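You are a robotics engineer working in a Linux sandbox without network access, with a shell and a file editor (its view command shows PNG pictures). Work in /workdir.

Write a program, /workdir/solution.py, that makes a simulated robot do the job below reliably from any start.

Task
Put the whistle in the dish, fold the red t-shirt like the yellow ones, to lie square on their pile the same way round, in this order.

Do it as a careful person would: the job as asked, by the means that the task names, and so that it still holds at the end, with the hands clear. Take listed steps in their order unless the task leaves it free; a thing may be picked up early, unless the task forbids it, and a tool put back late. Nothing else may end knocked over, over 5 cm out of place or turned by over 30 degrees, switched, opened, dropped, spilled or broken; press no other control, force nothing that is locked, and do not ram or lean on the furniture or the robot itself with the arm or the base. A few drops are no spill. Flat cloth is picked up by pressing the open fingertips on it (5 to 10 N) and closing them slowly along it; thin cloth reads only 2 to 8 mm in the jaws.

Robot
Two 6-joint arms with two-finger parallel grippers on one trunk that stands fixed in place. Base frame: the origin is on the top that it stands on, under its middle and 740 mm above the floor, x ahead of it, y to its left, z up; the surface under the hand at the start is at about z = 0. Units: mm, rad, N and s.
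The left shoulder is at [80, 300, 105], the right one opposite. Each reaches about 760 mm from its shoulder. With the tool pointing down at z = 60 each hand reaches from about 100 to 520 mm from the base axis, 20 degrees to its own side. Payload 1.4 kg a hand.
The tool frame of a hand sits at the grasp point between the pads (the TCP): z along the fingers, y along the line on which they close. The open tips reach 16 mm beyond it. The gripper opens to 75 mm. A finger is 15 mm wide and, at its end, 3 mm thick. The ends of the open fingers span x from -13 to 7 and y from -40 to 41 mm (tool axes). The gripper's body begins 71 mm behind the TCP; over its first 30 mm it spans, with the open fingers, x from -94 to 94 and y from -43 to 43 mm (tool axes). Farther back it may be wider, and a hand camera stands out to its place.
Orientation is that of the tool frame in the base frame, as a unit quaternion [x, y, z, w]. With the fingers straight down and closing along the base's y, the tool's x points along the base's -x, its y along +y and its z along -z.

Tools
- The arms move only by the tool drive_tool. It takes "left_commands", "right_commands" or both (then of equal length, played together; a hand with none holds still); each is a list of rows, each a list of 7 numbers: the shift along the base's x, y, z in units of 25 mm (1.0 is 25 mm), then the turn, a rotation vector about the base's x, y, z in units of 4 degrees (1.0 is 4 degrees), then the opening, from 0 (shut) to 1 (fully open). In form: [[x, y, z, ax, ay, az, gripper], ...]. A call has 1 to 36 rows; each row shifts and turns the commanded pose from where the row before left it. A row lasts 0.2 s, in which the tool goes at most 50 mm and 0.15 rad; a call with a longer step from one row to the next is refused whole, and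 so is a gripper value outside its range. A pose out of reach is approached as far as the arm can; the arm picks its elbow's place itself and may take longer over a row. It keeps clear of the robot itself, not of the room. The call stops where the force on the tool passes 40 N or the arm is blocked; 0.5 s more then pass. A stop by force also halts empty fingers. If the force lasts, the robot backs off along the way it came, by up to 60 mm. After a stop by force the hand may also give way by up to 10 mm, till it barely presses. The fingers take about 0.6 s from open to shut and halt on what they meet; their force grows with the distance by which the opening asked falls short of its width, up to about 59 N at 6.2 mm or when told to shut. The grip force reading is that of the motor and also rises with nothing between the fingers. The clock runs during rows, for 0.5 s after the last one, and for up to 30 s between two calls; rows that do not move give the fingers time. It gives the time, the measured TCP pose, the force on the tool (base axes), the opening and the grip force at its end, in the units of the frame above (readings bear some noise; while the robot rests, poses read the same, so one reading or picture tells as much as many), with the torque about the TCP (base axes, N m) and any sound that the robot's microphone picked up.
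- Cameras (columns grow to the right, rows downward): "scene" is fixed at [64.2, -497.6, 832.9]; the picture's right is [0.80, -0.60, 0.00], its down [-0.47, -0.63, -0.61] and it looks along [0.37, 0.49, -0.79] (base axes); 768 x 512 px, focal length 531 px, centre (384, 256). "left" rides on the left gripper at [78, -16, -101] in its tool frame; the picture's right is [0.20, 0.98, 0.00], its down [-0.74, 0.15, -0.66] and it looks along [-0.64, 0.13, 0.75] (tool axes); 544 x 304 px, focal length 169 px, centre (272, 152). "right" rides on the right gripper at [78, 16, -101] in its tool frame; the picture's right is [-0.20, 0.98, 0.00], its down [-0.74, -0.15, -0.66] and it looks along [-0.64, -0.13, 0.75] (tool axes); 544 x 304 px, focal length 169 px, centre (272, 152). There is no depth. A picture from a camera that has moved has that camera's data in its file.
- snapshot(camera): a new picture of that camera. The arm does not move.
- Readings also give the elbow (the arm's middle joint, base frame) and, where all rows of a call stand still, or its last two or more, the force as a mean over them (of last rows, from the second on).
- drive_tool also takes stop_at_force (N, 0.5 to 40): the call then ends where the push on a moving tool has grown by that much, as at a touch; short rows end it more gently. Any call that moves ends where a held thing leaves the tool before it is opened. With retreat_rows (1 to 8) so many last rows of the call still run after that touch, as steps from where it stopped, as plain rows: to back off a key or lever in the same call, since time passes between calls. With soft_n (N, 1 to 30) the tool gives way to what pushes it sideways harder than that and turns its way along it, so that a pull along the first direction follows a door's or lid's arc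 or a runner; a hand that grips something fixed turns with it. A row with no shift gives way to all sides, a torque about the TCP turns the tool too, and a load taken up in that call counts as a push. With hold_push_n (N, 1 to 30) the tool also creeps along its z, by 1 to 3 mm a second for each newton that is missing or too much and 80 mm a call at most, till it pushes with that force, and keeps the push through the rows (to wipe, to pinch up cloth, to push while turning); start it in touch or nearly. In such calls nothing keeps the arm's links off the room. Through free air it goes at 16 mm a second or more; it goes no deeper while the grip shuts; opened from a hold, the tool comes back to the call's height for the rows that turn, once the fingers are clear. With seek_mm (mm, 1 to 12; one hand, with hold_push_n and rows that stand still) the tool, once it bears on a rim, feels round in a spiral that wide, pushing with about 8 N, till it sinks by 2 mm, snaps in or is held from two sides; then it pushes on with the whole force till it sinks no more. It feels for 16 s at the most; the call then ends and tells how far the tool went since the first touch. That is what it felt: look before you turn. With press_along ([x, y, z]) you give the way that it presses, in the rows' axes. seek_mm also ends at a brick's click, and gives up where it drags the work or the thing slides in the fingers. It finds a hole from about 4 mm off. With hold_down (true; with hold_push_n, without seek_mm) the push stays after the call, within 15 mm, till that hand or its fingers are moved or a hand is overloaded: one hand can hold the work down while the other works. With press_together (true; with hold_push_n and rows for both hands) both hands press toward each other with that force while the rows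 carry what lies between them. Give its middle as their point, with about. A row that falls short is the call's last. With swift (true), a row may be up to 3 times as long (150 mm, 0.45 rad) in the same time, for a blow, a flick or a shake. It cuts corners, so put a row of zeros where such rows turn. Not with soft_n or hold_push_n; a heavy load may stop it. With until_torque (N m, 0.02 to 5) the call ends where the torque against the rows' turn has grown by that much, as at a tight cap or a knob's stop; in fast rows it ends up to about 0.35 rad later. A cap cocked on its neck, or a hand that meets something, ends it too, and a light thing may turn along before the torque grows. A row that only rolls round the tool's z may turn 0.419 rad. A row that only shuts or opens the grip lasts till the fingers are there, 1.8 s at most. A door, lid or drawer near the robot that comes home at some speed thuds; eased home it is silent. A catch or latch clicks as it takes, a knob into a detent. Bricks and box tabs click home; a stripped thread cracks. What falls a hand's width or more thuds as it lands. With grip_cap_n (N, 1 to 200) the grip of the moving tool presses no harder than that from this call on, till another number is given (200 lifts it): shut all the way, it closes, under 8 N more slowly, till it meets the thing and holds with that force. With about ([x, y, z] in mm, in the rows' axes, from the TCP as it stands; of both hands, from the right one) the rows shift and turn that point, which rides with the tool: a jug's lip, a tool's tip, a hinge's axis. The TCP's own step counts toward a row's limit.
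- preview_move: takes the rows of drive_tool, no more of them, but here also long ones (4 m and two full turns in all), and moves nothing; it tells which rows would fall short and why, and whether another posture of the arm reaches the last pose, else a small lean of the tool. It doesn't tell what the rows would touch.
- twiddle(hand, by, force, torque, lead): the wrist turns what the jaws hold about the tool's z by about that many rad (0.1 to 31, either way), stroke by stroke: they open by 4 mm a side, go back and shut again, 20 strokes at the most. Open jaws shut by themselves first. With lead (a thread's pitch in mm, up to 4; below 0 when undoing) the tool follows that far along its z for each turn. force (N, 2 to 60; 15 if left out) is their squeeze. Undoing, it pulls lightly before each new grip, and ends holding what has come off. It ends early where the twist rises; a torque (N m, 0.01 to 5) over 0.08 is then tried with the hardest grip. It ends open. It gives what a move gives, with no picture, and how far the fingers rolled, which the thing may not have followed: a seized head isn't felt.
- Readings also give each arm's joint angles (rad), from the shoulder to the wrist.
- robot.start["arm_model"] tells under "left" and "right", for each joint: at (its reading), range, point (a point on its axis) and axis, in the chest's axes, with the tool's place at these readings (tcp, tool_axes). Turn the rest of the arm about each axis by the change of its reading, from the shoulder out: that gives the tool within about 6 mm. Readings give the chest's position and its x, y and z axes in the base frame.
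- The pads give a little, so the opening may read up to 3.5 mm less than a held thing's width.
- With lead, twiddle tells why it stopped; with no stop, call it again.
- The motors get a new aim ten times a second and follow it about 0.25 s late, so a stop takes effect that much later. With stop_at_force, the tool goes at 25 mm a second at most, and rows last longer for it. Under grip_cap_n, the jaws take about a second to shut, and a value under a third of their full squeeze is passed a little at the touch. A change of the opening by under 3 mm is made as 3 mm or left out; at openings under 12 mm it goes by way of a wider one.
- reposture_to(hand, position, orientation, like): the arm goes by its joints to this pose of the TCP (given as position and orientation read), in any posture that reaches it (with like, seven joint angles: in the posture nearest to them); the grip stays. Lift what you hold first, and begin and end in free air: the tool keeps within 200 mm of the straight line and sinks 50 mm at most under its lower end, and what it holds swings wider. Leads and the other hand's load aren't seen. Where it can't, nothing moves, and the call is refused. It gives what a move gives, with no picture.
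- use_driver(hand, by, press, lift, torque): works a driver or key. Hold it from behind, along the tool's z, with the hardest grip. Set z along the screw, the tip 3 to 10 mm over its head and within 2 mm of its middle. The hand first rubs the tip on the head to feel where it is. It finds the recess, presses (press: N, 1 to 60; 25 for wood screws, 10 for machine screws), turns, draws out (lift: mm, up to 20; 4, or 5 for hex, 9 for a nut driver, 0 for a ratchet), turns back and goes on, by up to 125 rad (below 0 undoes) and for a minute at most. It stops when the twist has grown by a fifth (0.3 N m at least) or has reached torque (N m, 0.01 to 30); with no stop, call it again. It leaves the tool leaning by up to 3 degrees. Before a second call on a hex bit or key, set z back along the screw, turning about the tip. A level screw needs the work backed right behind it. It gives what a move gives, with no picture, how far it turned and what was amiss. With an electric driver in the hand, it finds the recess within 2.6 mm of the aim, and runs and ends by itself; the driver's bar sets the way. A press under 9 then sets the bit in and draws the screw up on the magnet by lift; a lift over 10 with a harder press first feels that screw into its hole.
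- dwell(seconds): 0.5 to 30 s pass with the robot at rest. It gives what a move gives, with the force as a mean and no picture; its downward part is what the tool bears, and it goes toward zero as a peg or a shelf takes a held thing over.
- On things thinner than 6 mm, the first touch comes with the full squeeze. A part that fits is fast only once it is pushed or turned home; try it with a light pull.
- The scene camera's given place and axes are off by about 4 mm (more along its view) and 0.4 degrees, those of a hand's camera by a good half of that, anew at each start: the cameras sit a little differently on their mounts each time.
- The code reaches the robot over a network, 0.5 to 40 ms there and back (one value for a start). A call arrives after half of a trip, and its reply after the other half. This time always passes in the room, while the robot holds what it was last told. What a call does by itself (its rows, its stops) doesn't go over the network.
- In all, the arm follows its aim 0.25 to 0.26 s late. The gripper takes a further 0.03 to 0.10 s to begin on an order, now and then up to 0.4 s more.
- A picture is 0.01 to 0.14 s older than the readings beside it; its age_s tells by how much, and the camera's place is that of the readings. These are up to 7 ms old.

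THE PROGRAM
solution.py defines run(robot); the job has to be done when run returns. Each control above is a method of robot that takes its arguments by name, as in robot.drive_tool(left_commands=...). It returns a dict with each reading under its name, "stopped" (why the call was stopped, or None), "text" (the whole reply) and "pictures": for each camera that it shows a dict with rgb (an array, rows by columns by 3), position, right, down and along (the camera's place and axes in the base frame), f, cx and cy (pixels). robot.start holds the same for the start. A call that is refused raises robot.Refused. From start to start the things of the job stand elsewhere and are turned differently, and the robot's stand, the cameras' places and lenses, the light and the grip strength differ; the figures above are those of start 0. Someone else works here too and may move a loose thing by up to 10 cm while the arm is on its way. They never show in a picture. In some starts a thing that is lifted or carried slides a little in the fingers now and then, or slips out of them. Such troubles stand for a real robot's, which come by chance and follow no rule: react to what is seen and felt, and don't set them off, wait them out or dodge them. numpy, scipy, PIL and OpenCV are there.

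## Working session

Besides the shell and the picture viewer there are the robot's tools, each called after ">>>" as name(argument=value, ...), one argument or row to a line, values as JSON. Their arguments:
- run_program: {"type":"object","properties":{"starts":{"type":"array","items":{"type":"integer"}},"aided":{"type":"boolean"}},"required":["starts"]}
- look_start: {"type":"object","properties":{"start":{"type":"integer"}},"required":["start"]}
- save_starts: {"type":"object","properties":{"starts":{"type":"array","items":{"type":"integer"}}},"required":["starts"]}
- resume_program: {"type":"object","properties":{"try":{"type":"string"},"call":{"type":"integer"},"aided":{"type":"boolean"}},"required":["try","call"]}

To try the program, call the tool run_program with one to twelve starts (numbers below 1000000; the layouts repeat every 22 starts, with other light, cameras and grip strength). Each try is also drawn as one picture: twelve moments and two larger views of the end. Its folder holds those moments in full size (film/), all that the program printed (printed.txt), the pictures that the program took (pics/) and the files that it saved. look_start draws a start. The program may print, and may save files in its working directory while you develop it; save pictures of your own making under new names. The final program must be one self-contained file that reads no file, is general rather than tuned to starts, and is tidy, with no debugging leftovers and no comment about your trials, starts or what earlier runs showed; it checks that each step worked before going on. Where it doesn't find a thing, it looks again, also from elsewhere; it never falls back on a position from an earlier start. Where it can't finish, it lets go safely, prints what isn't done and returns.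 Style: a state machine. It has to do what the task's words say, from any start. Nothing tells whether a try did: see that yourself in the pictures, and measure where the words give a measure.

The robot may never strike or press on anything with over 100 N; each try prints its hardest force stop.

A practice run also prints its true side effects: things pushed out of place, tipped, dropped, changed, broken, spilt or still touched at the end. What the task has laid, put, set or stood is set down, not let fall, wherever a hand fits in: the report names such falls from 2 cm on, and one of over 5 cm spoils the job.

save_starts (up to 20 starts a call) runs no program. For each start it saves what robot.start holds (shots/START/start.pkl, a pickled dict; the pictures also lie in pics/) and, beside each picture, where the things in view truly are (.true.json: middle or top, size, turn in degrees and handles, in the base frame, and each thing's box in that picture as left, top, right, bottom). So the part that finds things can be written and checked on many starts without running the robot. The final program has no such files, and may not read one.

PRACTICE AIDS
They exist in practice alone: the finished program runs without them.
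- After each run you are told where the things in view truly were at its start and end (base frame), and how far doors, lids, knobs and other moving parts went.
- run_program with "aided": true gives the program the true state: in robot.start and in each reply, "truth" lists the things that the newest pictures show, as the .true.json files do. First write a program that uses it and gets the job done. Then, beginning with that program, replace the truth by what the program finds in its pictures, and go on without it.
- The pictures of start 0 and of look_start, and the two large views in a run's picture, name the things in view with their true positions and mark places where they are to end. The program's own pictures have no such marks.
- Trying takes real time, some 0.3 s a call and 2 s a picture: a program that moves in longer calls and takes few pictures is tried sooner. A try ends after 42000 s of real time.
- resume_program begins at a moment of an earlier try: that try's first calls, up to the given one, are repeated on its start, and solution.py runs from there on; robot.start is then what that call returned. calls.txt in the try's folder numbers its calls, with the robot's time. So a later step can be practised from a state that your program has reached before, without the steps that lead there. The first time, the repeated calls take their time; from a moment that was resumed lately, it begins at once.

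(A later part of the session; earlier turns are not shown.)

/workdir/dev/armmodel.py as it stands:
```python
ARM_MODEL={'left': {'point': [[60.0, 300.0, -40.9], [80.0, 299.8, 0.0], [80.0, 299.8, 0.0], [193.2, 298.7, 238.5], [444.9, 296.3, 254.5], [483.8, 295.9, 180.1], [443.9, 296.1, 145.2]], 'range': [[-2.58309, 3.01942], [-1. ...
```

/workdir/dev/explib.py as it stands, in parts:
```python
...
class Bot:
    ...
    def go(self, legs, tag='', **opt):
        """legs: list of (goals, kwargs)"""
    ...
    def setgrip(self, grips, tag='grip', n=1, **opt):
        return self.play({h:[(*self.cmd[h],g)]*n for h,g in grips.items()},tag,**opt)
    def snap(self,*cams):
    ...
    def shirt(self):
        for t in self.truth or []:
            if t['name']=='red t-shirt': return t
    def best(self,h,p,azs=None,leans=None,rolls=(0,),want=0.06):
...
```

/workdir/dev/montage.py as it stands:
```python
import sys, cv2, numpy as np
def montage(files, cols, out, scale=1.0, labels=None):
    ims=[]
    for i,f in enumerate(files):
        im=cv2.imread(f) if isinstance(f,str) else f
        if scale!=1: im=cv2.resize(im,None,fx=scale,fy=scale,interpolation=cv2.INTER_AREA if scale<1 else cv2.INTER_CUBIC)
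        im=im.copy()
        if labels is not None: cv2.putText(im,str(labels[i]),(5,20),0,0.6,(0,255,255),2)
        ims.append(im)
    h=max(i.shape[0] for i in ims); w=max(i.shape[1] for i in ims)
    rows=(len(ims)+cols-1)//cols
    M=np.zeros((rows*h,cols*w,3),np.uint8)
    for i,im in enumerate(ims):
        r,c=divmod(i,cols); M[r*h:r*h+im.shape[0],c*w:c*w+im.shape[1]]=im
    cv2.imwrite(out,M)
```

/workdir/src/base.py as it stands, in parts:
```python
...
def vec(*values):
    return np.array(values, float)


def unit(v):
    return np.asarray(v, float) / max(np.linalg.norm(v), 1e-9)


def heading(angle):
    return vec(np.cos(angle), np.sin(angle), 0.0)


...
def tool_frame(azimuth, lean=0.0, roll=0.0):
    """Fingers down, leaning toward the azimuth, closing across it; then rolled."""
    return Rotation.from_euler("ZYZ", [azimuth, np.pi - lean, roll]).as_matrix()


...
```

```bash
cd /workdir; cat > dev/mock.py <<'E'
"""Kinematics-only stand-in for the robot, to catch errors before a slow run."""
import pickle, json, sys, numpy as np, importlib.util, os
from scipy.spatial.transform import Rotation
class Refused(Exception): pass
class Mock:
    Refused=Refused
    def __init__(s,i,hook=None):
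        s.start=pickle.load(open(f'/workdir/shots/{i}/start.pkl','rb'))
        s.start['truth']=json.load(open(f'/workdir/shots/{i}/pics/000_scene.true.json'))['things']
        s.r={k:v for k,v in s.start.items()}; s.hook=hook
    def drive_tool(s,left_commands=None,right_commands=None,swift=False,**kw):
        r=dict(s.r)
        if left_commands and right_commands: assert len(left_commands)==len(right_commands)
        for h,rows in (('left',left_commands),('right',right_commands)):
            if not rows: continue
            assert 1<=len(rows)<=36
            p=np.array(r[h+'_position'],float); R=Rotation.from_quat(r[h+'_orientation'])
            for row in rows:
                d=np.array(row[:3])*25; rv=np.radians(np.array(row[3:6])*4); f=3 if swift else 1
                assert np.linalg.norm(d)<=50*f and np.linalg.norm(rv)<=.15*f and 0<=row[6]<=1,(d,rv)
                p=p+d; R=Rotation.from_rotvec(rv)*R
            r[h+'_position']=list(map(float,p.round(1))); r[h+'_orientation']=list(map(float,R.as_quat())); r[h+'_gripper_width']=max(5,75*row[6]); r[h+'_grip_force']=15 if row[6]==0 else 0
        r['time']=round(r['time']+.5+.2*len(rows or left_commands),1); r['pictures']={}
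        s.r=r
        if s.hook: s.hook(s)
        return s.r
    def snapshot(s,camera): return {'stopped':None,'pictures':{camera:s.start['pictures'][camera]},'truth':s.r['truth']}
    def dwell(s,seconds): return s.r
if __name__=='__main__':
    spec=importlib.util.spec_from_file_location('sol','/workdir/solution.py'); m=importlib.util.module_from_spec(spec); spec.loader.exec_module(m)
    os.makedirs('/tmp/mock',exist_ok=True); os.chdir('/tmp/mock')
    def hook(s):
        for h in ('left','right'):
            p=s.r[h+'_position']
            if s.r[h+'_grip_force']>3 and p[2]>400:
                for t in s.r['truth']:
                    if t['name']=='red t-shirt': t['own_corners']=[[p[0],p[1],p[2]],[p[0],p[1],p[2]-350],[p[0],p[1],p[2]-450],[p[0],p[1],p[2]-550]]
    for i in sys.argv[1:]:
        print('=== start',i); m.run(Mock(int(i),hook))
E
cat > dev/exp2.py <<'E'
def run(robot):
    b=Bot(robot)
    s=b.shirt(); c=np.array(s['centre'])
    var={401:0,366:1,437:2}[int(c[0])]
    oc=np.array(s['own_corners'])
    a,bb={0:(0,1),1:(3,2),2:(0,3)}[var]
    p=oc[a].copy(); d=unit((c-p)*vec(1,1,0))
    p=p+d*12; p[2]=max(p[2]-8,16)
    R=b.best('right',p+vec(0,0,100))
    L=tool_frame(-0.9,np.radians(50)); pl=b.kin['left'].base+heading(-0.9)*330+vec(0,0,250)
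    b.go([({'right':(p+vec(0,0,110),R,0.5),'left':(pl,L,0.5)},dict(joint=True))],'over')
    b.snap('right')
    b.go([({'right':(p,R,0.5)},{})],'down')
    if var==0: b.setgrip({'right':0})
    elif var==1: b.setgrip({'right':0},grip_cap_n=200)
    else: b.go([({'right':(p+vec(0,0,-1),R,0)},dict(n=5))],'shut')
    top=vec(380,-120,640); Rt=b.best('right',top)
    b.go([({'right':(p+vec(0,0,100),R,0)},{}),({'right':(top,Rt,0)},dict(joint=True,step=90,ang=.3))],'lift',swift=True)
    b.snap('scene','left')
    q=np.array(b.shirt()['own_corners'][bb])
    q[2]=max(q[2]+12,25)
    Rl=b.best('left',q,leans=np.radians([80,70,60,50,40]))
    b.go([({'left':(q-Rl[:,2]*110,Rl,0.8)},dict(joint=True,step=90,ang=.3))],'pre',swift=True)
    b.snap('scene','left')
    q=np.array(b.shirt()['own_corners'][bb]); q[2]=max(q[2]+12,25)
    b.go([({'left':(q+Rl[:,2]*10,Rl,0.8)},{})],'in')
    b.snap('left')
    b.setgrip({'left':0})
    b.snap('left')
    w={0:150,1:230,2:260}[var]
    pr=vec(420,-130-w,520); pl=vec(420,-130+w,520)
    b.go([({'right':(pr,b.best('right',pr),0),'left':(pl,b.best('left',pl),0)},dict(joint=True))],'spread')
    b.snap('scene')
    for k in range(4):
        F=b.r['right_force'][1]-b.r['left_force'][1]
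        pr=pr-vec(0,12,0); pl=pl+vec(0,12,0)
        b.go([({'right':(pr,b.cmd['right'][1],0),'left':(pl,b.cmd['left'][1],0)},{})],'wider')
        b.snap('scene')
E
cat > dev/mk.sh <<'E'
#!/bin/bash
cd /workdir; cat src/base.py dev/armmodel.py dev/explib.py "$@" > solution.py
E
chmod +x dev/mk.sh; dev/mk.sh dev/exp2.py; python3 dev/mock.py 4 20 27 | cut -c1-200 | grep -v shirt
```

```text
=== start 4
[over] wall 0 t 2.5 stop None | left [265.1, 41.5, 250.0] cmd [265.  42. 250.] F [-0.3, 0.2, -0.6] w 37.5 gf 0 | right [404.2, -343.0, 138.0] cmd [ 404. -343.  138.] F [-0.1, -0.2, 0.3] w 37.5 gf 0
[down] wall 0 t 3.6 stop None | right [404.2, -343.0, 28.0] cmd [ 404. -343.   28.] F [-0.1, -0.2, 0.3] w 37.5 gf 0
[grip] wall 0 t 4.3 stop None | right [404.2, -343.0, 28.0] cmd [ 404. -343.   28.] F [-0.1, -0.2, 0.3] w 5 gf 15
[lift] wall 0 t 7.2 stop None | right [380.0, -120.0, 640.0] cmd [ 380. -120.  640.] F [-0.1, -0.2, 0.3] w 5 gf 15
[pre] wall 0 t 8.1 stop None | left [314.3, -33.8, 321.1] cmd [314. -34. 321.] F [-0.3, 0.2, -0.6] w 60.0 gf 0
[in] wall 0 t 9.2 stop None | left [385.9, -127.8, 300.3] cmd [ 386. -128.  300.] F [-0.3, 0.2, -0.6] w 60.0 gf 0
[grip] wall 0 t 9.9 stop None | left [385.9, -127.8, 300.3] cmd [ 386. -128.  300.] F [-0.3, 0.2, -0.6] w 5 gf 15
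[spread] wall 0 t 11.6 stop None | left [419.9, 20.0, 520.0] cmd [420.  20. 520.] F [-0.3, 0.2, -0.6] w 5 gf 15 | right [420.0, -280.0, 520.0] cmd [ 420. -280.  520.] F [-0.1, -0.2, 0.3] w 5 gf 15
[wider] wall 0 t 12.3 stop None | left [419.9, 32.0, 520.0] cmd [420.  32. 520.] F [-0.3, 0.2, -0.6] w 5 gf 15 | right [420.0, -292.0, 520.0] cmd [ 420. -292.  520.] F [-0.1, -0.2, 0.3] w 5 gf 15
[wider] wall 0 t 13.0 stop None | left [419.9, 44.0, 520.0] cmd [420.  44. 520.] F [-0.3, 0.2, -0.6] w 5 gf 15 | right [420.0, -304.0, 520.0] cmd [ 420. -304.  520.] F [-0.1, -0.2, 0.3] w 5 gf 15
[wider] wall 0 t 13.7 stop None | left [419.9, 56.0, 520.0] cmd [420.  56. 520.] F [-0.3, 0.2, -0.6] w 5 gf 15 | right [420.0, -316.0, 520.0] cmd [ 420. -316.  520.] F [-0.1, -0.2, 0.3] w 5 gf 15
[wider] wall 0 t 14.4 stop None | left [419.9, 68.0, 520.0] cmd [420.  68. 520.] F [-0.3, 0.2, -0.6] w 5 gf 15 | right [420.0, -328.0, 520.0] cmd [ 420. -328.  520.] F [-0.1, -0.2, 0.3] w 5 gf 15
=== start 20
[over] wall 0 t 2.5 stop None | left [265.1, 41.5, 250.0] cmd [265.  42. 250.] F [0.2, 0.7, -0.1] w 37.5 gf 0 | right [328.7, -140.0, 126.0] cmd [ 329. -140.  126.] F [-0.2, 0.5, 0.7] w 37.5 gf 0
[down] wall 0 t 3.6 stop None | right [328.7, -140.0, 16.0] cmd [ 329. -140.   16.] F [-0.2, 0.5, 0.7] w 37.5 gf 0
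[grip] wall 0 t 4.3 stop None | right [328.7, -140.0, 16.0] cmd [ 329. -140.   16.] F [-0.2, 0.5, 0.7] w 5 gf 15
[lift] wall 0 t 7.0 stop None | right [380.0, -120.0, 640.0] cmd [ 380. -120.  640.] F [-0.2, 0.5, 0.7] w 5 gf 15
[pre] wall 0 t 7.9 stop None | left [314.3, -33.8, 221.1] cmd [314. -34. 221.] F [0.2, 0.7, -0.1] w 60.0 gf 0
[in] wall 0 t 9.0 stop None | left [385.9, -127.8, 200.3] cmd [ 386. -128.  200.] F [0.2, 0.7, -0.1] w 60.0 gf 0
[grip] wall 0 t 9.7 stop None | left [385.9, -127.8, 200.3] cmd [ 386. -128.  200.] F [0.2, 0.7, -0.1] w 5 gf 15
[spread] wall 0 t 12.0 stop None | left [419.9, 100.0, 520.0] cmd [420. 100. 520.] F [0.2, 0.7, -0.1] w 5 gf 15 | right [420.0, -360.0, 520.0] cmd [ 420. -360.  520.] F [-0.2, 0.5, 0.7] w 5 gf 15
[wider] wall 0 t 12.7 stop None | left [419.9, 112.0, 520.0] cmd [420. 112. 520.] F [0.2, 0.7, -0.1] w 5 gf 15 | right [420.0, -372.0, 520.0] cmd [ 420. -372.  520.] F [-0.2, 0.5, 0.7] w 5 gf 15
[wider] wall 0 t 13.4 stop None | left [419.9, 124.0, 520.0] cmd [420. 124. 520.] F [0.2, 0.7, -0.1] w 5 gf 15 | right [420.0, -384.0, 520.0] cmd [ 420. -384.  520.] F [-0.2, 0.5, 0.7] w 5 gf 15
WARN unreachable right [ 420. -396.  520.] [-0.33  0.2   0.34  1.21 -0.16 -0.03]
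[wider] wall 0 t 14.1 stop None | left [419.9, 136.0, 520.0] cmd [420. 136. 520.] F [0.2, 0.7, -0.1] w 5 gf 15 | right [420.0, -396.0, 520.0] cmd [ 420. -396.  520.] F [-0.2, 0.5, 0.7] w 5 gf 15
WARN unreachable right [ 420. -408.  520.] [-0.38  0.25  0.24  1.26 -0.21 -0.04]
[wider] wall 0 t 14.8 stop None | left [419.9, 148.0, 520.0] cmd [420. 148. 520.] F [0.2, 0.7, -0.1] w 5 gf 15 | right [420.0, -408.0, 520.0] cmd [ 420. -408.  520.] F [-0.2, 0.5, 0.7] w 5 gf 15
=== start 27
[over] wall 0 t 2.5 stop None | left [265.1, 41.5, 250.0] cmd [265.  42. 250.] F [-0.5, 0.1, -0.1] w 37.5 gf 0 | right [445.8, -296.8, 138.0] cmd [ 446. -297.  138.] F [0.0, -0.2, -0.4] w 37.5 gf 0
[down] wall 0 t 3.6 stop None | right [445.8, -296.8, 28.0] cmd [ 446. -297.   28.] F [0.0, -0.2, -0.4] w 37.5 gf 0
[shut] wall 0 t 5.1 stop None | right [445.8, -296.8, 27.0] cmd [ 446. -297.   27.] F [0.0, -0.2, -0.4] w 5 gf 15
[lift] wall 0 t 7.8 stop None | right [380.0, -120.0, 640.0] cmd [ 380. -120.  640.] F [0.0, -0.2, -0.4] w 5 gf 15
[pre] wall 0 t 8.9 stop None | left [314.3, -33.8, 121.1] cmd [314. -34. 121.] F [-0.5, 0.1, -0.1] w 60.0 gf 0
[in] wall 0 t 10.0 stop None | left [385.9, -127.8, 100.3] cmd [ 386. -128.  100.] F [-0.5, 0.1, -0.1] w 60.0 gf 0
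[grip] wall 0 t 10.7 stop None | left [385.9, -127.8, 100.3] cmd [ 386. -128.  100.] F [-0.5, 0.1, -0.1] w 5 gf 15
[spread] wall 0 t 13.6 stop None | left [419.9, 130.0, 520.0] cmd [420. 130. 520.] F [-0.5, 0.1, -0.1] w 5 gf 15 | right [420.0, -390.0, 520.0] cmd [ 420. -390.  520.] F [0.0, -0.2, -0.4] w 5 gf 15
[wider] wall 0 t 14.3 stop None | left [419.9, 142.0, 520.0] cmd [420. 142. 520.] F [-0.5, 0.1, -0.1] w 5 gf 15 | right [420.0, -402.0, 520.0] cmd [ 420. -402.  520.] F [0.0, -0.2, -0.4] w 5 gf 15
[wider] wall 0 t 15.0 stop None | left [419.9, 154.0, 520.0] cmd [420. 154. 520.] F [-0.5, 0.1, -0.1] w 5 gf 15 | right [420.0, -414.0, 520.0] cmd [ 420. -414.  520.] F [0.0, -0.2, -0.4] w 5 gf 15
[wider] wall 0 t 15.7 stop None | left [419.9, 166.0, 520.0] cmd [420. 166. 520.] F [-0.5, 0.1, -0.1] w 5 gf 15 | right [420.0, -426.0, 520.0] cmd [ 420. -426.  520.] F [0.0, -0.2, -0.4] w 5 gf 15
[wider] wall 0 t 16.4 stop None | left [419.9, 178.0, 520.0] cmd [420. 178. 520.] F [-0.5, 0.1, -0.1] w 5 gf 15 | right [420.0, -438.0, 520.0] cmd [ 420. -438.  520.] F [0.0, -0.2, -0.4] w 5 gf 15
```

>>> run_program(
  starts=[4,20,27],
  aided=true,
)

```text
start 4: the program ran to its end; ended at 21 s after 24 calls; force stops 0; side effects: ski tee is still touched; picture: runs/005_start4/film.png
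truly, at the start (base frame, mm): whistle middle [488.0, 130.0, 11.0], turned 105.0 degrees; dish top [506.0, 265.0, 4.0], turned -18.0 degrees; red t-shirt middle [401.0, -391.0, 28.0], its own corners (two of the hem, then the upper outer ends) [[405.0, -331.0, 36.0], [426.0, -384.0, 1.0], [391.0, -445.0, 1.0], [363.0, -290.0, 15.0]], the middle of its top edge [341.0, -391.0, 2.0], 20% lying open; dish middle [506.0, 265.0, 9.0], turned -18.0 degrees; folded yellow t-shirt middle [289.0, 207.0, 39.0], turned 91.0 degrees; folded yellow t-shirt middle [285.0, 209.0, 18.0], turned 90.0 degrees; laundry board middle [288.0, 208.0, 4.0], turned 91.0 degrees
truly, at the end (base frame, mm): whistle middle [488.0, 130.0, 11.0], turned 105.0 degrees; dish top [506.0, 265.0, 4.0], turned -18.0 degrees; red t-shirt middle [377.0, -159.0, 329.0], its own corners (two of the hem, then the upper outer ends) [[359.0, -264.0, 518.0], [359.0, 10.0, 489.0], [347.0, 3.0, 188.0], [338.0, -273.0, 188.0]], the middle of its top edge [385.0, -186.0, 142.0], 13% lying open
, 'lies_open': 0.11, 'top_z': 668.0}
[grip] wall 294 t 16.5 stop None | left [388.3, -35.8, 486.7] cmd [390. -33. 488.] F [-1.3, -0.2, -0.1] w 2.5 gf 58.0
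   shirt {'centre': [408.0, -110.0, 428.0], 'own_corners': [[381.0, -115.0, 641.0], [392.0, -34.0, 467.0], [478.0, -74.0, 239.0], [399.0, -66.0, 320.0]], 'neck': [396.0, -163.0, 267.0], 'lies_open': 0.11, 'top_z': 668.0}
[spread] wall 321 t 18.1 stop None | left [366.5, -4.8, 509.3] cmd [370.  20. 520.] F [1.0, -7.1, 1.2] w 2.6 gf 57.6 | right [373.7, -253.9, 508.8] cmd [ 370. -280.  520.] F [-0.7, 6.3, -3.8] w 3.8 gf 58.1
   shirt {'centre': [383.0, -163.0, 324.0], 'own_corners': [[376.0, -253.0, 512.0], [366.0, -4.0, 490.0], [345.0, 17.0, 188.0], [359.0, -324.0, 189.0]], 'neck': [378.0, -199.0, 134.0], 'lies_open': 0.12, 'top_z': 541.0}
[wider] wall 332 t 18.9 stop None | left [365.0, -2.0, 505.1] cmd [370.  32. 520.] F [1.8, -9.2, 2.9] w 2.6 gf 58.1 | right [369.8, -258.0, 509.7] cmd [ 370. -292.  520.] F [-0.1, 8.6, -3.3] w 3.8 gf 58.1
   shirt {'centre': [392.0, -158.0, 322.0], 'own_corners': [[372.0, -257.0, 513.0], [364.0, -2.0, 486.0], [350.0, 11.0, 181.0], [354.0, -251.0, 182.0]], 'neck': [428.0, -186.0, 136.0], 'lies_open': 0.13, 'top_z': 542.0}
[wider] wall 344 t 19.6 stop None | left [362.7, 1.6, 506.6] cmd [370.  44. 520.] F [1.6, -12.0, 4.1] w 2.6 gf 57.7 | right [366.5, -261.3, 511.6] cmd [ 370. -304.  520.] F [0.0, 12.1, -3.5] w 3.8 gf 57.9
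   shirt {'centre': [383.0, -159.0, 324.0], 'own_corners': [[369.0, -260.0, 514.0], [362.0, 1.0, 487.0], [349.0, 12.0, 184.0], [350.0, -265.0, 184.0]], 'neck': [397.0, -187.0, 137.0], 'lies_open': 0.12, 'top_z': 544.0}
[wider] wall 355 t 20.5 stop None | left [361.5, 6.4, 507.1] cmd [370.  56. 520.] F [0.2, -16.7, 4.1] w 2.6 gf 57.9 | right [359.9, -264.8, 513.7] cmd [ 370. -316.  520.] F [-0.3, 13.6, -3.7] w 3.8 gf 57.7
   shirt {'centre': [378.0, -162.0, 327.0], 'own_corners': [[362.0, -263.0, 516.0], [361.0, 5.0, 487.0], [341.0, 0.0, 185.0], [335.0, -272.0, 187.0]], 'neck': [383.0, -192.0, 139.0], 'lies_open': 0.12, 'top_z': 545.0}
[wider] wall 365 t 21.2 stop None | left [359.8, 11.2, 508.4] cmd [370.  68. 520.] F [0.1, -17.1, 2.4] w 2.6 gf 57.7 | right [356.4, -266.2, 515.6] cmd [ 370. -328.  520.] F [0.3, 16.3, -2.9] w 4.0 gf 58.4
   shirt {'centre': [378.0, -159.0, 329.0], 'own_corners': [[359.0, -264.0, 518.0], [359.0, 10.0, 489.0], [347.0, 3.0, 188.0], [339.0, -274.0, 188.0]], 'neck': [385.0, -186.0, 142.0], 'lies_open': 0.13, 'top_z': 547.0}

start 20: the program ran to its end; ended at 17 s after 24 calls; force stops 0; side effects: ski tee is still touched; picture: runs/005_start20/film.png
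truly, at the start (base frame, mm): whistle middle [525.0, 163.0, 11.0], turned 112.0 degrees; dish top [531.0, 320.0, 4.0], turned 90.0 degrees; red t-shirt middle [366.0, -228.0, 28.0], its own corners (two of the hem, then the upper outer ends) [[368.0, -168.0, 36.0], [391.0, -220.0, 1.0], [358.0, -282.0, 1.0], [324.0, -129.0, 15.0]], the middle of its top edge [306.0, -230.0, 2.0], 20% lying open; folded yellow t-shirt middle [309.0, 268.0, 39.0], turned 88.0 degrees; folded yellow t-shirt middle [306.0, 273.0, 18.0], turned 88.0 degrees; laundry board middle [308.0, 269.0, 4.0], turned 88.0 degrees; dish middle [531.0, 320.0, 9.0], turned 90.0 degrees
truly, at the end (base frame, mm): whistle middle [525.0, 163.0, 11.0], turned 112.0 degrees; dish top [531.0, 320.0, 4.0], turned 90.0 degrees; red t-shirt middle [384.0, -89.0, 492.0], its own corners (two of the hem, then the upper outer ends) [[361.0, -93.0, 302.0], [422.0, 64.0, 419.0], [379.0, 94.0, 507.0], [365.0, -350.0, 517.0]], the middle of its top edge [398.0, -160.0, 483.0], 19% lying open
], 'lies_open': 0.12, 'top_z': 643.0}
[grip] wall 176 t 11.9 stop None | left [449.4, -89.5, 239.8] cmd [451. -90. 240.] F [-1.7, 0.6, -0.4] w 3.1 gf 54.0
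   shirt {'centre': [430.0, -109.0, 394.0], 'own_corners': [[380.0, -101.0, 286.0], [441.0, -168.0, 157.0], [463.0, -105.0, 232.0], [387.0, -108.0, 618.0]], 'neck': [425.0, -160.0, 470.0], 'lies_open': 0.1, 'top_z': 642.0}
[spread] wall 225 t 14.2 stop None | right [370.6, -343.0, 522.0] cmd [ 370. -360.  520.] F [0.1, 4.5, 3.6] w 3.1 gf 54.0 | left [369.9, 85.1, 510.0] cmd [370. 100. 520.] F [-1.6, -3.5, -3.8] w 3.1 gf 54.5
   shirt {'centre': [393.0, -100.0, 482.0], 'own_corners': [[381.0, -102.0, 282.0], [432.0, 50.0, 416.0], [385.0, 69.0, 505.0], [373.0, -340.0, 512.0]], 'neck': [399.0, -166.0, 460.0], 'lies_open': 0.21, 'top_z': 552.0}
[wider] wall 242 t 14.9 stop None | right [370.2, -347.6, 522.4] cmd [ 370. -372.  520.] F [-0.4, 5.7, -0.9] w 3.1 gf 53.6 | left [369.7, 91.3, 512.3] cmd [370. 112. 520.] F [1.6, -6.9, 0.7] w 3.1 gf 54.0
   shirt {'centre': [392.0, -98.0, 486.0], 'own_corners': [[376.0, -100.0, 288.0], [432.0, 54.0, 419.0], [384.0, 75.0, 507.0], [373.0, -344.0, 513.0]], 'neck': [400.0, -165.0, 468.0], 'lies_open': 0.21, 'top_z': 554.0}
[wider] wall 258 t 15.6 stop None | right [370.5, -351.2, 522.3] cmd [ 370. -384.  520.] F [-0.4, 7.0, -2.0] w 3.1 gf 53.6 | left [368.2, 98.4, 512.4] cmd [370. 124. 520.] F [-0.3, -7.7, 1.6] w 3.1 gf 54.2
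   shirt {'centre': [390.0, -95.0, 488.0], 'own_corners': [[372.0, -97.0, 293.0], [429.0, 59.0, 420.0], [382.0, 81.0, 508.0], [373.0, -347.0, 513.0]], 'neck': [405.0, -163.0, 474.0], 'lies_open': 0.19, 'top_z': 556.0}
[wider] wall 273 t 16.4 stop None | right [368.1, -354.1, 524.1] cmd [ 370. -396.  520.] F [1.2, 8.7, 1.1] w 3.1 gf 53.9 | left [367.7, 105.1, 512.3] cmd [370. 136. 520.] F [2.5, -9.6, 2.6] w 3.4 gf 54.4
   shirt {'centre': [388.0, -93.0, 490.0], 'own_corners': [[366.0, -95.0, 298.0], [425.0, 60.0, 420.0], [381.0, 87.0, 508.0], [370.0, -350.0, 515.0]], 'neck': [403.0, -162.0, 480.0], 'lies_open': 0.19, 'top_z': 557.0}
[wider] wall 288 t 17.1 stop None | right [364.2, -355.8, 526.0] cmd [ 370. -408.  520.] F [-0.8, 11.1, -1.3] w 3.1 gf 53.9 | left [365.8, 112.2, 511.4] cmd [370. 148. 520.] F [0.6, -11.9, 0.5] w 3.4 gf 54.3
   shirt {'centre': [384.0, -89.0, 492.0], 'own_corners': [[361.0, -93.0, 302.0], [422.0, 64.0, 419.0], [379.0, 94.0, 507.0], [365.0, -350.0, 517.0]], 'neck': [398.0, -160.0, 483.0], 'lies_open': 0.19, 'top_z': 557.0}

start 27: the program ran to its end; ended at 17 s after 24 calls; force stops 0; side effects: ski tee is still touched; picture: runs/005_start27/film.png
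truly, at the start (base frame, mm): whistle middle [491.0, 132.0, 11.0], turned 98.0 degrees; dish top [517.0, 302.0, 4.0], turned 66.0 degrees; red t-shirt middle [437.0, -344.0, 28.0], its own corners (two of the hem, then the upper outer ends) [[448.0, -285.0, 36.0], [462.0, -340.0, 1.0], [420.0, -396.0, 1.0], [411.0, -239.0, 15.0]], the middle of its top edge [377.0, -337.0, 2.0], 20% lying open; folded yellow t-shirt middle [291.0, 261.0, 39.0], turned 90.0 degrees; folded yellow t-shirt middle [288.0, 264.0, 18.0], turned 89.0 degrees; laundry board middle [290.0, 262.0, 4.0], turned 90.0 degrees; dish middle [517.0, 302.0, 9.0], turned 66.0 degrees
truly, at the end (base frame, mm): whistle middle [491.0, 132.0, 11.0], turned 98.0 degrees; dish top [517.0, 302.0, 4.0], turned 66.0 degrees; red t-shirt middle [381.0, -151.0, 408.0], its own corners (two of the hem, then the upper outer ends) [[362.0, -330.0, 535.0], [371.0, -335.0, 353.0], [355.0, -139.0, 162.0], [371.0, 94.0, 512.0]], the middle of its top edge [368.0, -34.0, 320.0], 15% lying open
op_z': 668.0}
[grip] wall 166 t 11.5 stop None | left [350.1, -153.0, 315.1] cmd [ 354. -156.  317.] F [-0.3, 0.9, 0.2] w 1.5 gf 57.6
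   shirt {'centre': [406.0, -118.0, 418.0], 'own_corners': [[389.0, -117.0, 645.0], [372.0, -66.0, 454.0], [444.0, -82.0, 218.0], [360.0, -172.0, 309.0]], 'neck': [436.0, -193.0, 264.0], 'lies_open': 0.1, 'top_z': 669.0}
[spread] wall 212 t 14.2 stop None | right [369.6, -340.1, 522.4] cmd [ 370. -390.  520.] F [-0.5, 12.0, -2.8] w 3.5 gf 58.2 | left [369.0, 84.6, 507.1] cmd [370. 130. 520.] F [-0.3, -11.2, -3.5] w 1.5 gf 57.6
   shirt {'centre': [391.0, -168.0, 394.0], 'own_corners': [[379.0, -336.0, 525.0], [377.0, -334.0, 345.0], [365.0, -166.0, 144.0], [380.0, 65.0, 506.0]], 'neck': [374.0, -44.0, 305.0], 'lies_open': 0.14, 'top_z': 548.0}
[wider] wall 225 t 14.9 stop None | right [368.8, -341.6, 522.5] cmd [ 370. -402.  520.] F [-0.6, 13.1, -1.8] w 3.5 gf 58.4 | left [369.9, 90.9, 507.4] cmd [370. 142. 520.] F [1.2, -13.4, 1.7] w 1.5 gf 58.2
   shirt {'centre': [395.0, -164.0, 396.0], 'own_corners': [[378.0, -336.0, 525.0], [380.0, -339.0, 347.0], [371.0, -156.0, 146.0], [381.0, 71.0, 506.0]], 'neck': [382.0, -44.0, 307.0], 'lies_open': 0.15, 'top_z': 548.0}
[wider] wall 238 t 15.6 stop None | right [365.5, -342.2, 523.8] cmd [ 370. -414.  520.] F [-0.7, 15.8, -1.2] w 3.5 gf 58.3 | left [367.0, 98.3, 508.5] cmd [370. 154. 520.] F [1.1, -15.8, 1.5] w 1.5 gf 57.9
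   shirt {'centre': [390.0, -160.0, 399.0], 'own_corners': [[374.0, -335.0, 527.0], [387.0, -334.0, 346.0], [358.0, -150.0, 151.0], [378.0, 78.0, 508.0]], 'neck': [372.0, -40.0, 311.0], 'lies_open': 0.15, 'top_z': 549.0}
[wider] wall 251 t 16.4 stop None | right [362.9, -342.5, 524.9] cmd [ 370. -426.  520.] F [0.8, 17.7, -0.2] w 3.5 gf 58.7 | left [365.9, 106.1, 508.5] cmd [370. 166. 520.] F [0.5, -18.4, -0.1] w 1.5 gf 58.1
   shirt {'centre': [388.0, -156.0, 402.0], 'own_corners': [[370.0, -333.0, 529.0], [383.0, -341.0, 346.0], [362.0, -146.0, 154.0], [376.0, 85.0, 508.0]], 'neck': [372.0, -37.0, 314.0], 'lies_open': 0.15, 'top_z': 551.0}
[wider] wall 265 t 17.2 stop None | right [358.3, -342.1, 528.8] cmd [ 370. -438.  520.] F [-0.5, 20.7, -1.8] w 3.5 gf 57.6 | left [361.6, 115.0, 511.9] cmd [370. 178. 520.] F [1.1, -21.5, 3.3] w 1.5 gf 57.7
   shirt {'centre': [381.0, -151.0, 408.0], 'own_corners': [[362.0, -330.0, 535.0], [371.0, -335.0, 353.0], [355.0, -139.0, 162.0], [371.0, 94.0, 512.0]], 'neck': [368.0, -34.0, 320.0], 'lies_open': 0.15, 'top_z': 557.0}
```

```bash
cat /tmp/load.txt; cd /workdir/runs; ls; for d in 005* 006* 007*; do echo == $d; cut -c1-260 $d/printed.txt; done
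```

```text
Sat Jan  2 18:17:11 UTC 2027
0.22 0.09 0.02 2/138 1672
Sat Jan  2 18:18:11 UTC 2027
0.08 0.07 0.02 2/137 1675
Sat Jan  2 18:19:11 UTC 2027
0.03 0.06 0.01 2/137 1678
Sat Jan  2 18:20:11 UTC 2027
0.09 0.06 0.01 1/137 1681
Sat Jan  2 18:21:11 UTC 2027
0.10 0.07 0.01 2/135 1685
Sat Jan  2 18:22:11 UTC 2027
0.31 0.12 0.03 2/132 1701
003_start4
004_start4
005_start20
005_start27
005_start4
== 005_start20
began 18:16:42
[over] wall 2 t 2.6 stop None | right [328.6, -140.8, 124.2] cmd [ 329. -140.  126.] F [-0.5, -0.8, -0.1] w 38.0 gf 0.1 | left [265.7, 42.8, 250.3] cmd [265.  42. 250.] F [0.5, 0.4, 1.4] w 38.0 gf 0.1
   shirt {'centre': [366.0, -228.0, 28.0], 'own_corners': [[368.0, -168.0, 36.0], [391.0, -220.0, 1.0], [358.0, -282.0, 1.0], [324.0, -129.0, 15.0]], 'neck': [306.0, -230.0, 2.0], 'lies_open': 0.2, 'top_z': 85.0}
[down] wall 15 t 3.7 stop None | right [330.7, -137.3, 22.3] cmd [ 329. -140.   16.] F [-0.4, 0.1, 3.1] w 38.0 gf 0.1
[grip] wall 44 t 4.8 stop None | right [330.9, -139.3, 21.8] cmd [ 329. -140.   16.] F [2.0, 0.7, 4.8] w 3.1 gf 53.4
[lift] wall 94 t 7.7 stop None | right [385.3, -118.1, 628.3] cmd [ 380. -120.  640.] F [0.2, 1.3, 2.4] w 2.9 gf 54.1
   shirt {'centre': [397.0, -118.0, 395.0], 'own_corners': [[282.0, -187.0, 318.0], [414.0, -197.0, 165.0], [422.0, -124.0, 229.0], [387.0, -108.0, 618.0]], 'neck': [410.0, -160.0, 471.0], 'lies_open': 0.14, 'top_z': 642.0}
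[pre] wall 113 t 8.6 stop None | left [349.4, -43.0, 266.9] cmd [352. -42. 260.] F [0.1, -0.4, 0.7] w 60.1 gf 0.1
   shirt {'centre': [417.0, -102.0, 394.0], 'own_corners': [[324.0, -162.0, 298.0], [475.0, -148.0, 162.0], [445.0, -83.0, 230.0], [387.0, -108.0, 618.0]], 'neck': [441.0, -151.0, 469.0], 'lies_open': 0.13, 'top_z': 642.0}
[in] wall 132 t 9.8 stop None | left [448.2, -89.0, 238.9] cmd [451. -90. 240.] F [-2.0, 1.7, -1.5] w 60.1 gf 0.1
   shirt {'centre': [430.0, -115.0, 396.0], 'own_corners': [[369.0, -116.0, 286.0], [439.0, -199.0, 166.0], [467.0, -113.0, 232.0], [387.0, -108.0, 618.0]], 'neck': [418.0, -163.0, 472.0], 'lies_open': 0.12, 'top_z': 643.0}
[grip] wall 176 t 11.9 stop None | left [449.4, -89.5, 239.8] cmd [451. -90. 240.] F [-1.7, 0.6, -0.4] w 3.1 gf 54.0
   shirt {'centre': [430.0, -109.0, 394.0], 'own_corners': [[380.0, -101.0, 286.0], [441.0, -168.0, 157.0], [463.0, -105.0, 232.0], [387.0, -108.0, 618.0]], 'neck': [425.0, -160.0, 470.0], 'lies_open': 0.1, 'top_z': 642.0}
[spread] wall 225 t 14.2 stop None | right [370.6, -343.0, 522.0] cmd [ 370. -360.  520.] F [0.1, 4.5, 3.6] w 3.1 gf 54.0 | left [369.9, 85.1, 510.0] cmd [370. 100. 520.] F [-1.6, -3.5, -3.8] w 3.1 gf 54.5
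   shirt {'centre': [393.0, -100.0, 482.0], 'own_corners': [[381.0, -102.0, 282.0], [432.0, 50.0, 416.0], [385.0, 69.0, 505.0], [373.0, -340.0, 512.0]], 'neck': [399.0, -166.0, 460.0], 'lies_open': 0.21, 'top_z': 552.0}
[wider] wall 242 t 14.9 stop None | right [370.2, -347.6, 522.4] cmd [ 370. -372.  520.] F [-0.4, 5.7, -0.9] w 3.1 gf 53.6 | left [369.7, 91.3, 512.3] cmd [370. 112. 520.] F [1.6, -6.9, 0.7] w 3.1 gf 54.0
   shirt {'centre': [392.0, -98.0, 486.0], 'own_corners': [[376.0, -100.0, 288.0], [432.0, 54.0, 419.0], [384.0, 75.0, 507.0], [373.0, -344.0, 513.0]], 'neck': [400.0, -165.0, 468.0], 'lies_open': 0.21, 'top_z': 554.0}
[wider] wall 258 t 15.6 stop None | right [370.5, -351.2, 522.3] cmd [ 370. -384.  520.] F [-0.4, 7.0, -2.0] w 3.1 gf 53.6 | left [368.2, 98.4, 512.4] cmd [370. 124. 520.] F [-0.3, -7.7, 1.6] w 3.1 gf 54.2
   shirt {'centre': [390.0, -95.0, 488.0], 'own_corners': [[372.0, -97.0, 293.0], [429.0, 59.0, 420.0], [382.0, 81.0, 508.0], [373.0, -347.0, 513.0]], 'neck': [405.0, -163.0, 474.0], 'lies_open': 0.19, 'top_z': 556.0}
[wider] wall 273 t 16.4 stop None | right [368.1, -354.1, 524.1] cmd [ 370. -396.  520.] F [1.2, 8.7, 1.1] w 3.1 gf 53.9 | left [367.7, 105.1, 512.3] cmd [370. 136. 520.] F [2.5, -9.6, 2.6] w 3.4 gf 54.4
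   shirt {'centre': [388.0, -93.0, 490.0], 'own_corners': [[366.0, -95.0, 298.0], [425.0, 60.0, 420.0], [381.0, 87.0, 508.0], [370.0, -350.0, 515.0]], 'neck': [403.0, -162.0, 480.0], 'lies_open': 0.19, 'top_z': 557.0}
[wider] wall 288 t 17.1 stop None | right [364.2, -355.8, 526.0] cmd [ 370. -408.  520.] F [-0.8, 11.1, -1.3] w 3.1 gf 53.9 | left [365.8, 112.2, 511.4] cmd [370. 148. 520.] F [0.6, -11.9, 0.5] w 3.4 gf 54.3
   shirt {'centre': [384.0, -89.0, 492.0], 'own_corners': [[361.0, -93.0, 302.0], [422.0, 64.0, 419.0], [379.0, 94.0, 507.0], [365.0, -350.0, 517.0]], 'neck': [398.0, -160.0, 483.0], 'lies_open': 0.19, 'top_z': 557.0}
== 005_start27
began 18:16:42
[over] wall 2 t 2.8 stop None | right [444.4, -295.4, 140.9] cmd [ 446. -297.  138.] F [0.3, 0.5, -0.3] w 38.0 gf 0.1 | left [265.5, 41.4, 249.1] cmd [265.  42. 250.] F [0.6, -1.6, 2.0] w 38.0 gf 0.1
   shirt {'centre': [437.0, -344.0, 28.0], 'own_corners': [[448.0, -285.0, 36.0], [462.0, -340.0, 1.0], [420.0, -396.0, 1.0], [411.0, -239.0, 15.0]], 'neck': [377.0, -337.0, 2.0], 'lies_open': 0.2, 'top_z': 85.0}
[down] wall 19 t 3.9 stop None | right [449.9, -295.7, 38.7] cmd [ 446. -297.   28.] F [0.4, 0.1, 2.5] w 38.0 gf 0.1
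[shut] wall 63 t 5.6 stop None | right [449.4, -296.0, 36.0] cmd [ 446. -297.   27.] F [0.7, 0.4, 2.8] w 3.5 gf 57.5
[lift] wall 115 t 8.3 stop None | right [383.5, -121.9, 634.8] cmd [ 380. -120.  640.] F [1.4, -0.1, 0.3] w 3.5 gf 58.3
   shirt {'centre': [384.0, -107.0, 420.0], 'own_corners': [[389.0, -117.0, 645.0], [317.0, -79.0, 470.0], [373.0, -47.0, 221.0], [331.0, -180.0, 314.0]], 'neck': [448.0, -137.0, 258.0], 'lies_open': 0.11, 'top_z': 670.0}
[pre] wall 130 t 9.3 stop None | left [276.6, -81.2, 341.6] cmd [278. -86. 345.] F [0.0, -0.3, 0.9] w 60.0 gf 0.0
   shirt {'centre': [420.0, -117.0, 419.0], 'own_corners': [[389.0, -117.0, 645.0], [366.0, -62.0, 455.0], [483.0, -87.0, 223.0], [349.0, -147.0, 307.0]], 'neck': [444.0, -189.0, 265.0], 'lies_open': 0.11, 'top_z': 668.0}
[in] wall 149 t 10.4 stop None | left [349.9, -152.7, 314.2] cmd [ 354. -156.  317.] F [-1.5, 2.3, -2.9] w 60.0 gf 0.0
   shirt {'centre': [414.0, -117.0, 418.0], 'own_corners': [[389.0, -117.0, 645.0], [375.0, -64.0, 454.0], [461.0, -82.0, 220.0], [362.0, -159.0, 306.0]], 'neck': [440.0, -193.0, 265.0], 'lies_open': 0.1, 'top_z': 668.0}
[grip] wall 166 t 11.5 stop None | left [350.1, -153.0, 315.1] cmd [ 354. -156.  317.] F [-0.3, 0.9, 0.2] w 1.5 gf 57.6
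   shirt {'centre': [406.0, -118.0, 418.0], 'own_corners': [[389.0, -117.0, 645.0], [372.0, -66.0, 454.0], [444.0, -82.0, 218.0], [360.0, -172.0, 309.0]], 'neck': [436.0, -193.0, 264.0], 'lies_open': 0.1, 'top_z': 669.0}
[spread] wall 212 t 14.2 stop None | right [369.6, -340.1, 522.4] cmd [ 370. -390.  520.] F [-0.5, 12.0, -2.8] w 3.5 gf 58.2 | left [369.0, 84.6, 507.1] cmd [370. 130. 520.] F [-0.3, -11.2, -3.5] w 1.5 gf 57.6
   shirt {'centre': [391.0, -168.0, 394.0], 'own_corners': [[379.0, -336.0, 525.0], [377.0, -334.0, 345.0], [365.0, -166.0, 144.0], [380.0, 65.0, 506.0]], 'neck': [374.0, -44.0, 305.0], 'lies_open': 0.14, 'top_z': 548.0}
[wider] wall 225 t 14.9 stop None | right [368.8, -341.6, 522.5] cmd [ 370. -402.  520.] F [-0.6, 13.1, -1.8] w 3.5 gf 58.4 | left [369.9, 90.9, 507.4] cmd [370. 142. 520.] F [1.2, -13.4, 1.7] w 1.5 gf 58.2
   shirt {'centre': [395.0, -164.0, 396.0], 'own_corners': [[378.0, -336.0, 525.0], [380.0, -339.0, 347.0], [371.0, -156.0, 146.0], [381.0, 71.0, 506.0]], 'neck': [382.0, -44.0, 307.0], 'lies_open': 0.15, 'top_z': 548.0}
[wider] wall 238 t 15.6 stop None | right [365.5, -342.2, 523.8] cmd [ 370. -414.  520.] F [-0.7, 15.8, -1.2] w 3.5 gf 58.3 | left [367.0, 98.3, 508.5] cmd [370. 154. 520.] F [1.1, -15.8, 1.5] w 1.5 gf 57.9
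   shirt {'centre': [390.0, -160.0, 399.0], 'own_corners': [[374.0, -335.0, 527.0], [387.0, -334.0, 346.0], [358.0, -150.0, 151.0], [378.0, 78.0, 508.0]], 'neck': [372.0, -40.0, 311.0], 'lies_open': 0.15, 'top_z': 549.0}
[wider] wall 251 t 16.4 stop None | right [362.9, -342.5, 524.9] cmd [ 370. -426.  520.] F [0.8, 17.7, -0.2] w 3.5 gf 58.7 | left [365.9, 106.1, 508.5] cmd [370. 166. 520.] F [0.5, -18.4, -0.1] w 1.5 gf 58.1
   shirt {'centre': [388.0, -156.0, 402.0], 'own_corners': [[370.0, -333.0, 529.0], [383.0, -341.0, 346.0], [362.0, -146.0, 154.0], [376.0, 85.0, 508.0]], 'neck': [372.0, -37.0, 314.0], 'lies_open': 0.15, 'top_z': 551.0}
[wider] wall 265 t 17.2 stop None | right [358.3, -342.1, 528.8] cmd [ 370. -438.  520.] F [-0.5, 20.7, -1.8] w 3.5 gf 57.6 | left [361.6, 115.0, 511.9] cmd [370. 178. 520.] F [1.1, -21.5, 3.3] w 1.5 gf 57.7
   shirt {'centre': [381.0, -151.0, 408.0], 'own_corners': [[362.0, -330.0, 535.0], [371.0, -335.0, 353.0], [355.0, -139.0, 162.0], [371.0, 94.0, 512.0]], 'neck': [368.0, -34.0, 320.0], 'lies_open': 0.15, 'top_z': 557.0}
== 005_start4
began 18:16:42
[over] wall 2 t 2.6 stop None | left [264.3, 41.1, 252.5] cmd [265.  42. 250.] F [0.3, -0.5, 1.1] w 38.0 gf 0.0 | right [402.9, -340.6, 137.9] cmd [ 404. -343.  138.] F [-2.2, -0.5, -1.1] w 38.0 gf 0.0
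   shirt {'centre': [401.0, -391.0, 28.0], 'own_corners': [[405.0, -331.0, 36.0], [426.0, -384.0, 1.0], [391.0, -445.0, 1.0], [363.0, -290.0, 15.0]], 'neck': [341.0, -391.0, 2.0], 'lies_open': 0.2, 'top_z': 85.0}
[down] wall 32 t 4.2 stop None | right [407.6, -341.8, 36.9] cmd [ 404. -343.   28.] F [0.0, 0.6, 2.3] w 37.0 gf 0.1
[grip] wall 177 t 9.7 stop None | right [406.1, -342.0, 35.8] cmd [ 404. -343.   28.] F [-0.5, -0.2, 2.1] w 6.0 gf 6.2
[lift] wall 233 t 12.7 stop None | right [382.7, -117.8, 631.5] cmd [ 380. -120.  640.] F [-1.8, -1.2, -3.6] w 3.8 gf 58.1
   shirt {'centre': [360.0, -112.0, 433.0], 'own_corners': [[381.0, -115.0, 641.0], [311.0, -51.0, 492.0], [387.0, -64.0, 233.0], [291.0, -70.0, 338.0]], 'neck': [323.0, -165.0, 279.0], 'lies_open': 0.13, 'top_z': 668.0}
WARN no pose left [311. -51. 504.]
[pre] wall 254 t 13.9 stop None | left [248.1, 30.9, 501.5] cmd [247.  38. 504.] F [0.9, 0.9, -3.4] w 60.0 gf 0.0
   shirt {'centre': [389.0, -109.0, 429.0], 'own_corners': [[381.0, -115.0, 641.0], [384.0, -25.0, 476.0], [430.0, -73.0, 235.0], [368.0, -60.0, 323.0]], 'neck': [361.0, -158.0, 269.0], 'lies_open': 0.1, 'top_z': 668.0}
[in] wall 276 t 15.3 stop None | left [388.4, -35.8, 486.2] cmd [390. -33. 488.] F [-1.0, 1.5, -3.0] w 60.0 gf 0.0
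   shirt {'centre': [407.0, -111.0, 428.0], 'own_corners': [[381.0, -115.0, 641.0], [399.0, -33.0, 474.0], [482.0, -63.0, 240.0], [393.0, -72.0, 320.0]], 'neck': [392.0, -169.0, 269.0], 'lies_open': 0.11, 'top_z': 668.0}
[grip] wall 294 t 16.5 stop None | left [388.3, -35.8, 486.7] cmd [390. -33. 488.] F [-1.3, -0.2, -0.1] w 2.5 gf 58.0
   shirt {'centre': [408.0, -110.0, 428.0], 'own_corners': [[381.0, -115.0, 641.0], [392.0, -34.0, 467.0], [478.0, -74.0, 239.0], [399.0, -66.0, 320.0]], 'neck': [396.0, -163.0, 267.0], 'lies_open': 0.11, 'top_z': 668.0}
[spread] wall 321 t 18.1 stop None | left [366.5, -4.8, 509.3] cmd [370.  20. 520.] F [1.0, -7.1, 1.2] w 2.6 gf 57.6 | right [373.7, -253.9, 508.8] cmd [ 370. -280.  520.] F [-0.7, 6.3, -3.8] w 3.8 gf 58.1
   shirt {'centre': [383.0, -163.0, 324.0], 'own_corners': [[376.0, -253.0, 512.0], [366.0, -4.0, 490.0], [345.0, 17.0, 188.0], [359.0, -324.0, 189.0]], 'neck': [378.0, -199.0, 134.0], 'lies_open': 0.12, 'top_z': 541.0}
[wider] wall 332 t 18.9 stop None | left [365.0, -2.0, 505.1] cmd [370.  32. 520.] F [1.8, -9.2, 2.9] w 2.6 gf 58.1 | right [369.8, -258.0, 509.7] cmd [ 370. -292.  520.] F [-0.1, 8.6, -3.3] w 3.8 gf 58.1
   shirt {'centre': [392.0, -158.0, 322.0], 'own_corners': [[372.0, -257.0, 513.0], [364.0, -2.0, 486.0], [350.0, 11.0, 181.0], [354.0, -251.0, 182.0]], 'neck': [428.0, -186.0, 136.0], 'lies_open': 0.13, 'top_z': 542.0}
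[wider] wall 344 t 19.6 stop None | left [362.7, 1.6, 506.6] cmd [370.  44. 520.] F [1.6, -12.0, 4.1] w 2.6 gf 57.7 | right [366.5, -261.3, 511.6] cmd [ 370. -304.  520.] F [0.0, 12.1, -3.5] w 3.8 gf 57.9
   shirt {'centre': [383.0, -159.0, 324.0], 'own_corners': [[369.0, -260.0, 514.0], [362.0, 1.0, 487.0], [349.0, 12.0, 184.0], [350.0, -265.0, 184.0]], 'neck': [397.0, -187.0, 137.0], 'lies_open': 0.12, 'top_z': 544.0}
[wider] wall 355 t 20.5 stop None | left [361.5, 6.4, 507.1] cmd [370.  56. 520.] F [0.2, -16.7, 4.1] w 2.6 gf 57.9 | right [359.9, -264.8, 513.7] cmd [ 370. -316.  520.] F [-0.3, 13.6, -3.7] w 3.8 gf 57.7
   shirt {'centre': [378.0, -162.0, 327.0], 'own_corners': [[362.0, -263.0, 516.0], [361.0, 5.0, 487.0], [341.0, 0.0, 185.0], [335.0, -272.0, 187.0]], 'neck': [383.0, -192.0, 139.0], 'lies_open': 0.12, 'top_z': 545.0}
[wider] wall 365 t 21.2 stop None | left [359.8, 11.2, 508.4] cmd [370.  68. 520.] F [0.1, -17.1, 2.4] w 2.6 gf 57.7 | right [356.4, -266.2, 515.6] cmd [ 370. -328.  520.] F [0.3, 16.3, -2.9] w 4.0 gf 58.4
   shirt {'centre': [378.0, -159.0, 329.0], 'own_corners': [[359.0, -264.0, 518.0], [359.0, 10.0, 489.0], [347.0, 3.0, 188.0], [339.0, -274.0, 188.0]], 'neck': [385.0, -186.0, 142.0], 'lies_open': 0.13, 'top_z': 547.0}
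== 006*
== 007*cut: '006*/printed.txt': No such file or directory
cut: '007*/printed.txt': No such file or directory
```

```bash
cd /workdir; python3 -c "
import sys; sys.path.insert(0,'dev')
from util import *
F=[]
for d in ['005_start4','005_start20','005_start27']:
    S=sorted(glob.glob(f'runs/{d}/pics/*_scene.png')); L=sorted(glob.glob(f'runs/{d}/pics/*_left.png'))
    F+=[S[1],S[-1],L[2]]
    print(S,L)
montage(F,3,'dev/m0.png',0.85)
" | cut -c1-300
```

```text
['runs/005_start4/pics/000_scene.png', 'runs/005_start4/pics/007_scene.png', 'runs/005_start4/pics/010_scene.png', 'runs/005_start4/pics/017_scene.png', 'runs/005_start4/pics/019_scene.png', 'runs/005_start4/pics/021_scene.png', 'runs/005_start4/pics/023_scene.png', 'runs/005_start4/pics/025_scene.p
['runs/005_start20/pics/000_scene.png', 'runs/005_start20/pics/007_scene.png', 'runs/005_start20/pics/010_scene.png', 'runs/005_start20/pics/018_scene.png', 'runs/005_start20/pics/020_scene.png', 'runs/005_start20/pics/022_scene.png', 'runs/005_start20/pics/024_scene.png', 'runs/005_start20/pics/026
['runs/005_start27/pics/000_scene.png', 'runs/005_start27/pics/007_scene.png', 'runs/005_start27/pics/010_scene.png', 'runs/005_start27/pics/017_scene.png', 'runs/005_start27/pics/019_scene.png', 'runs/005_start27/pics/021_scene.png', 'runs/005_start27/pics/023_scene.png', 'runs/005_start27/pics/025
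```

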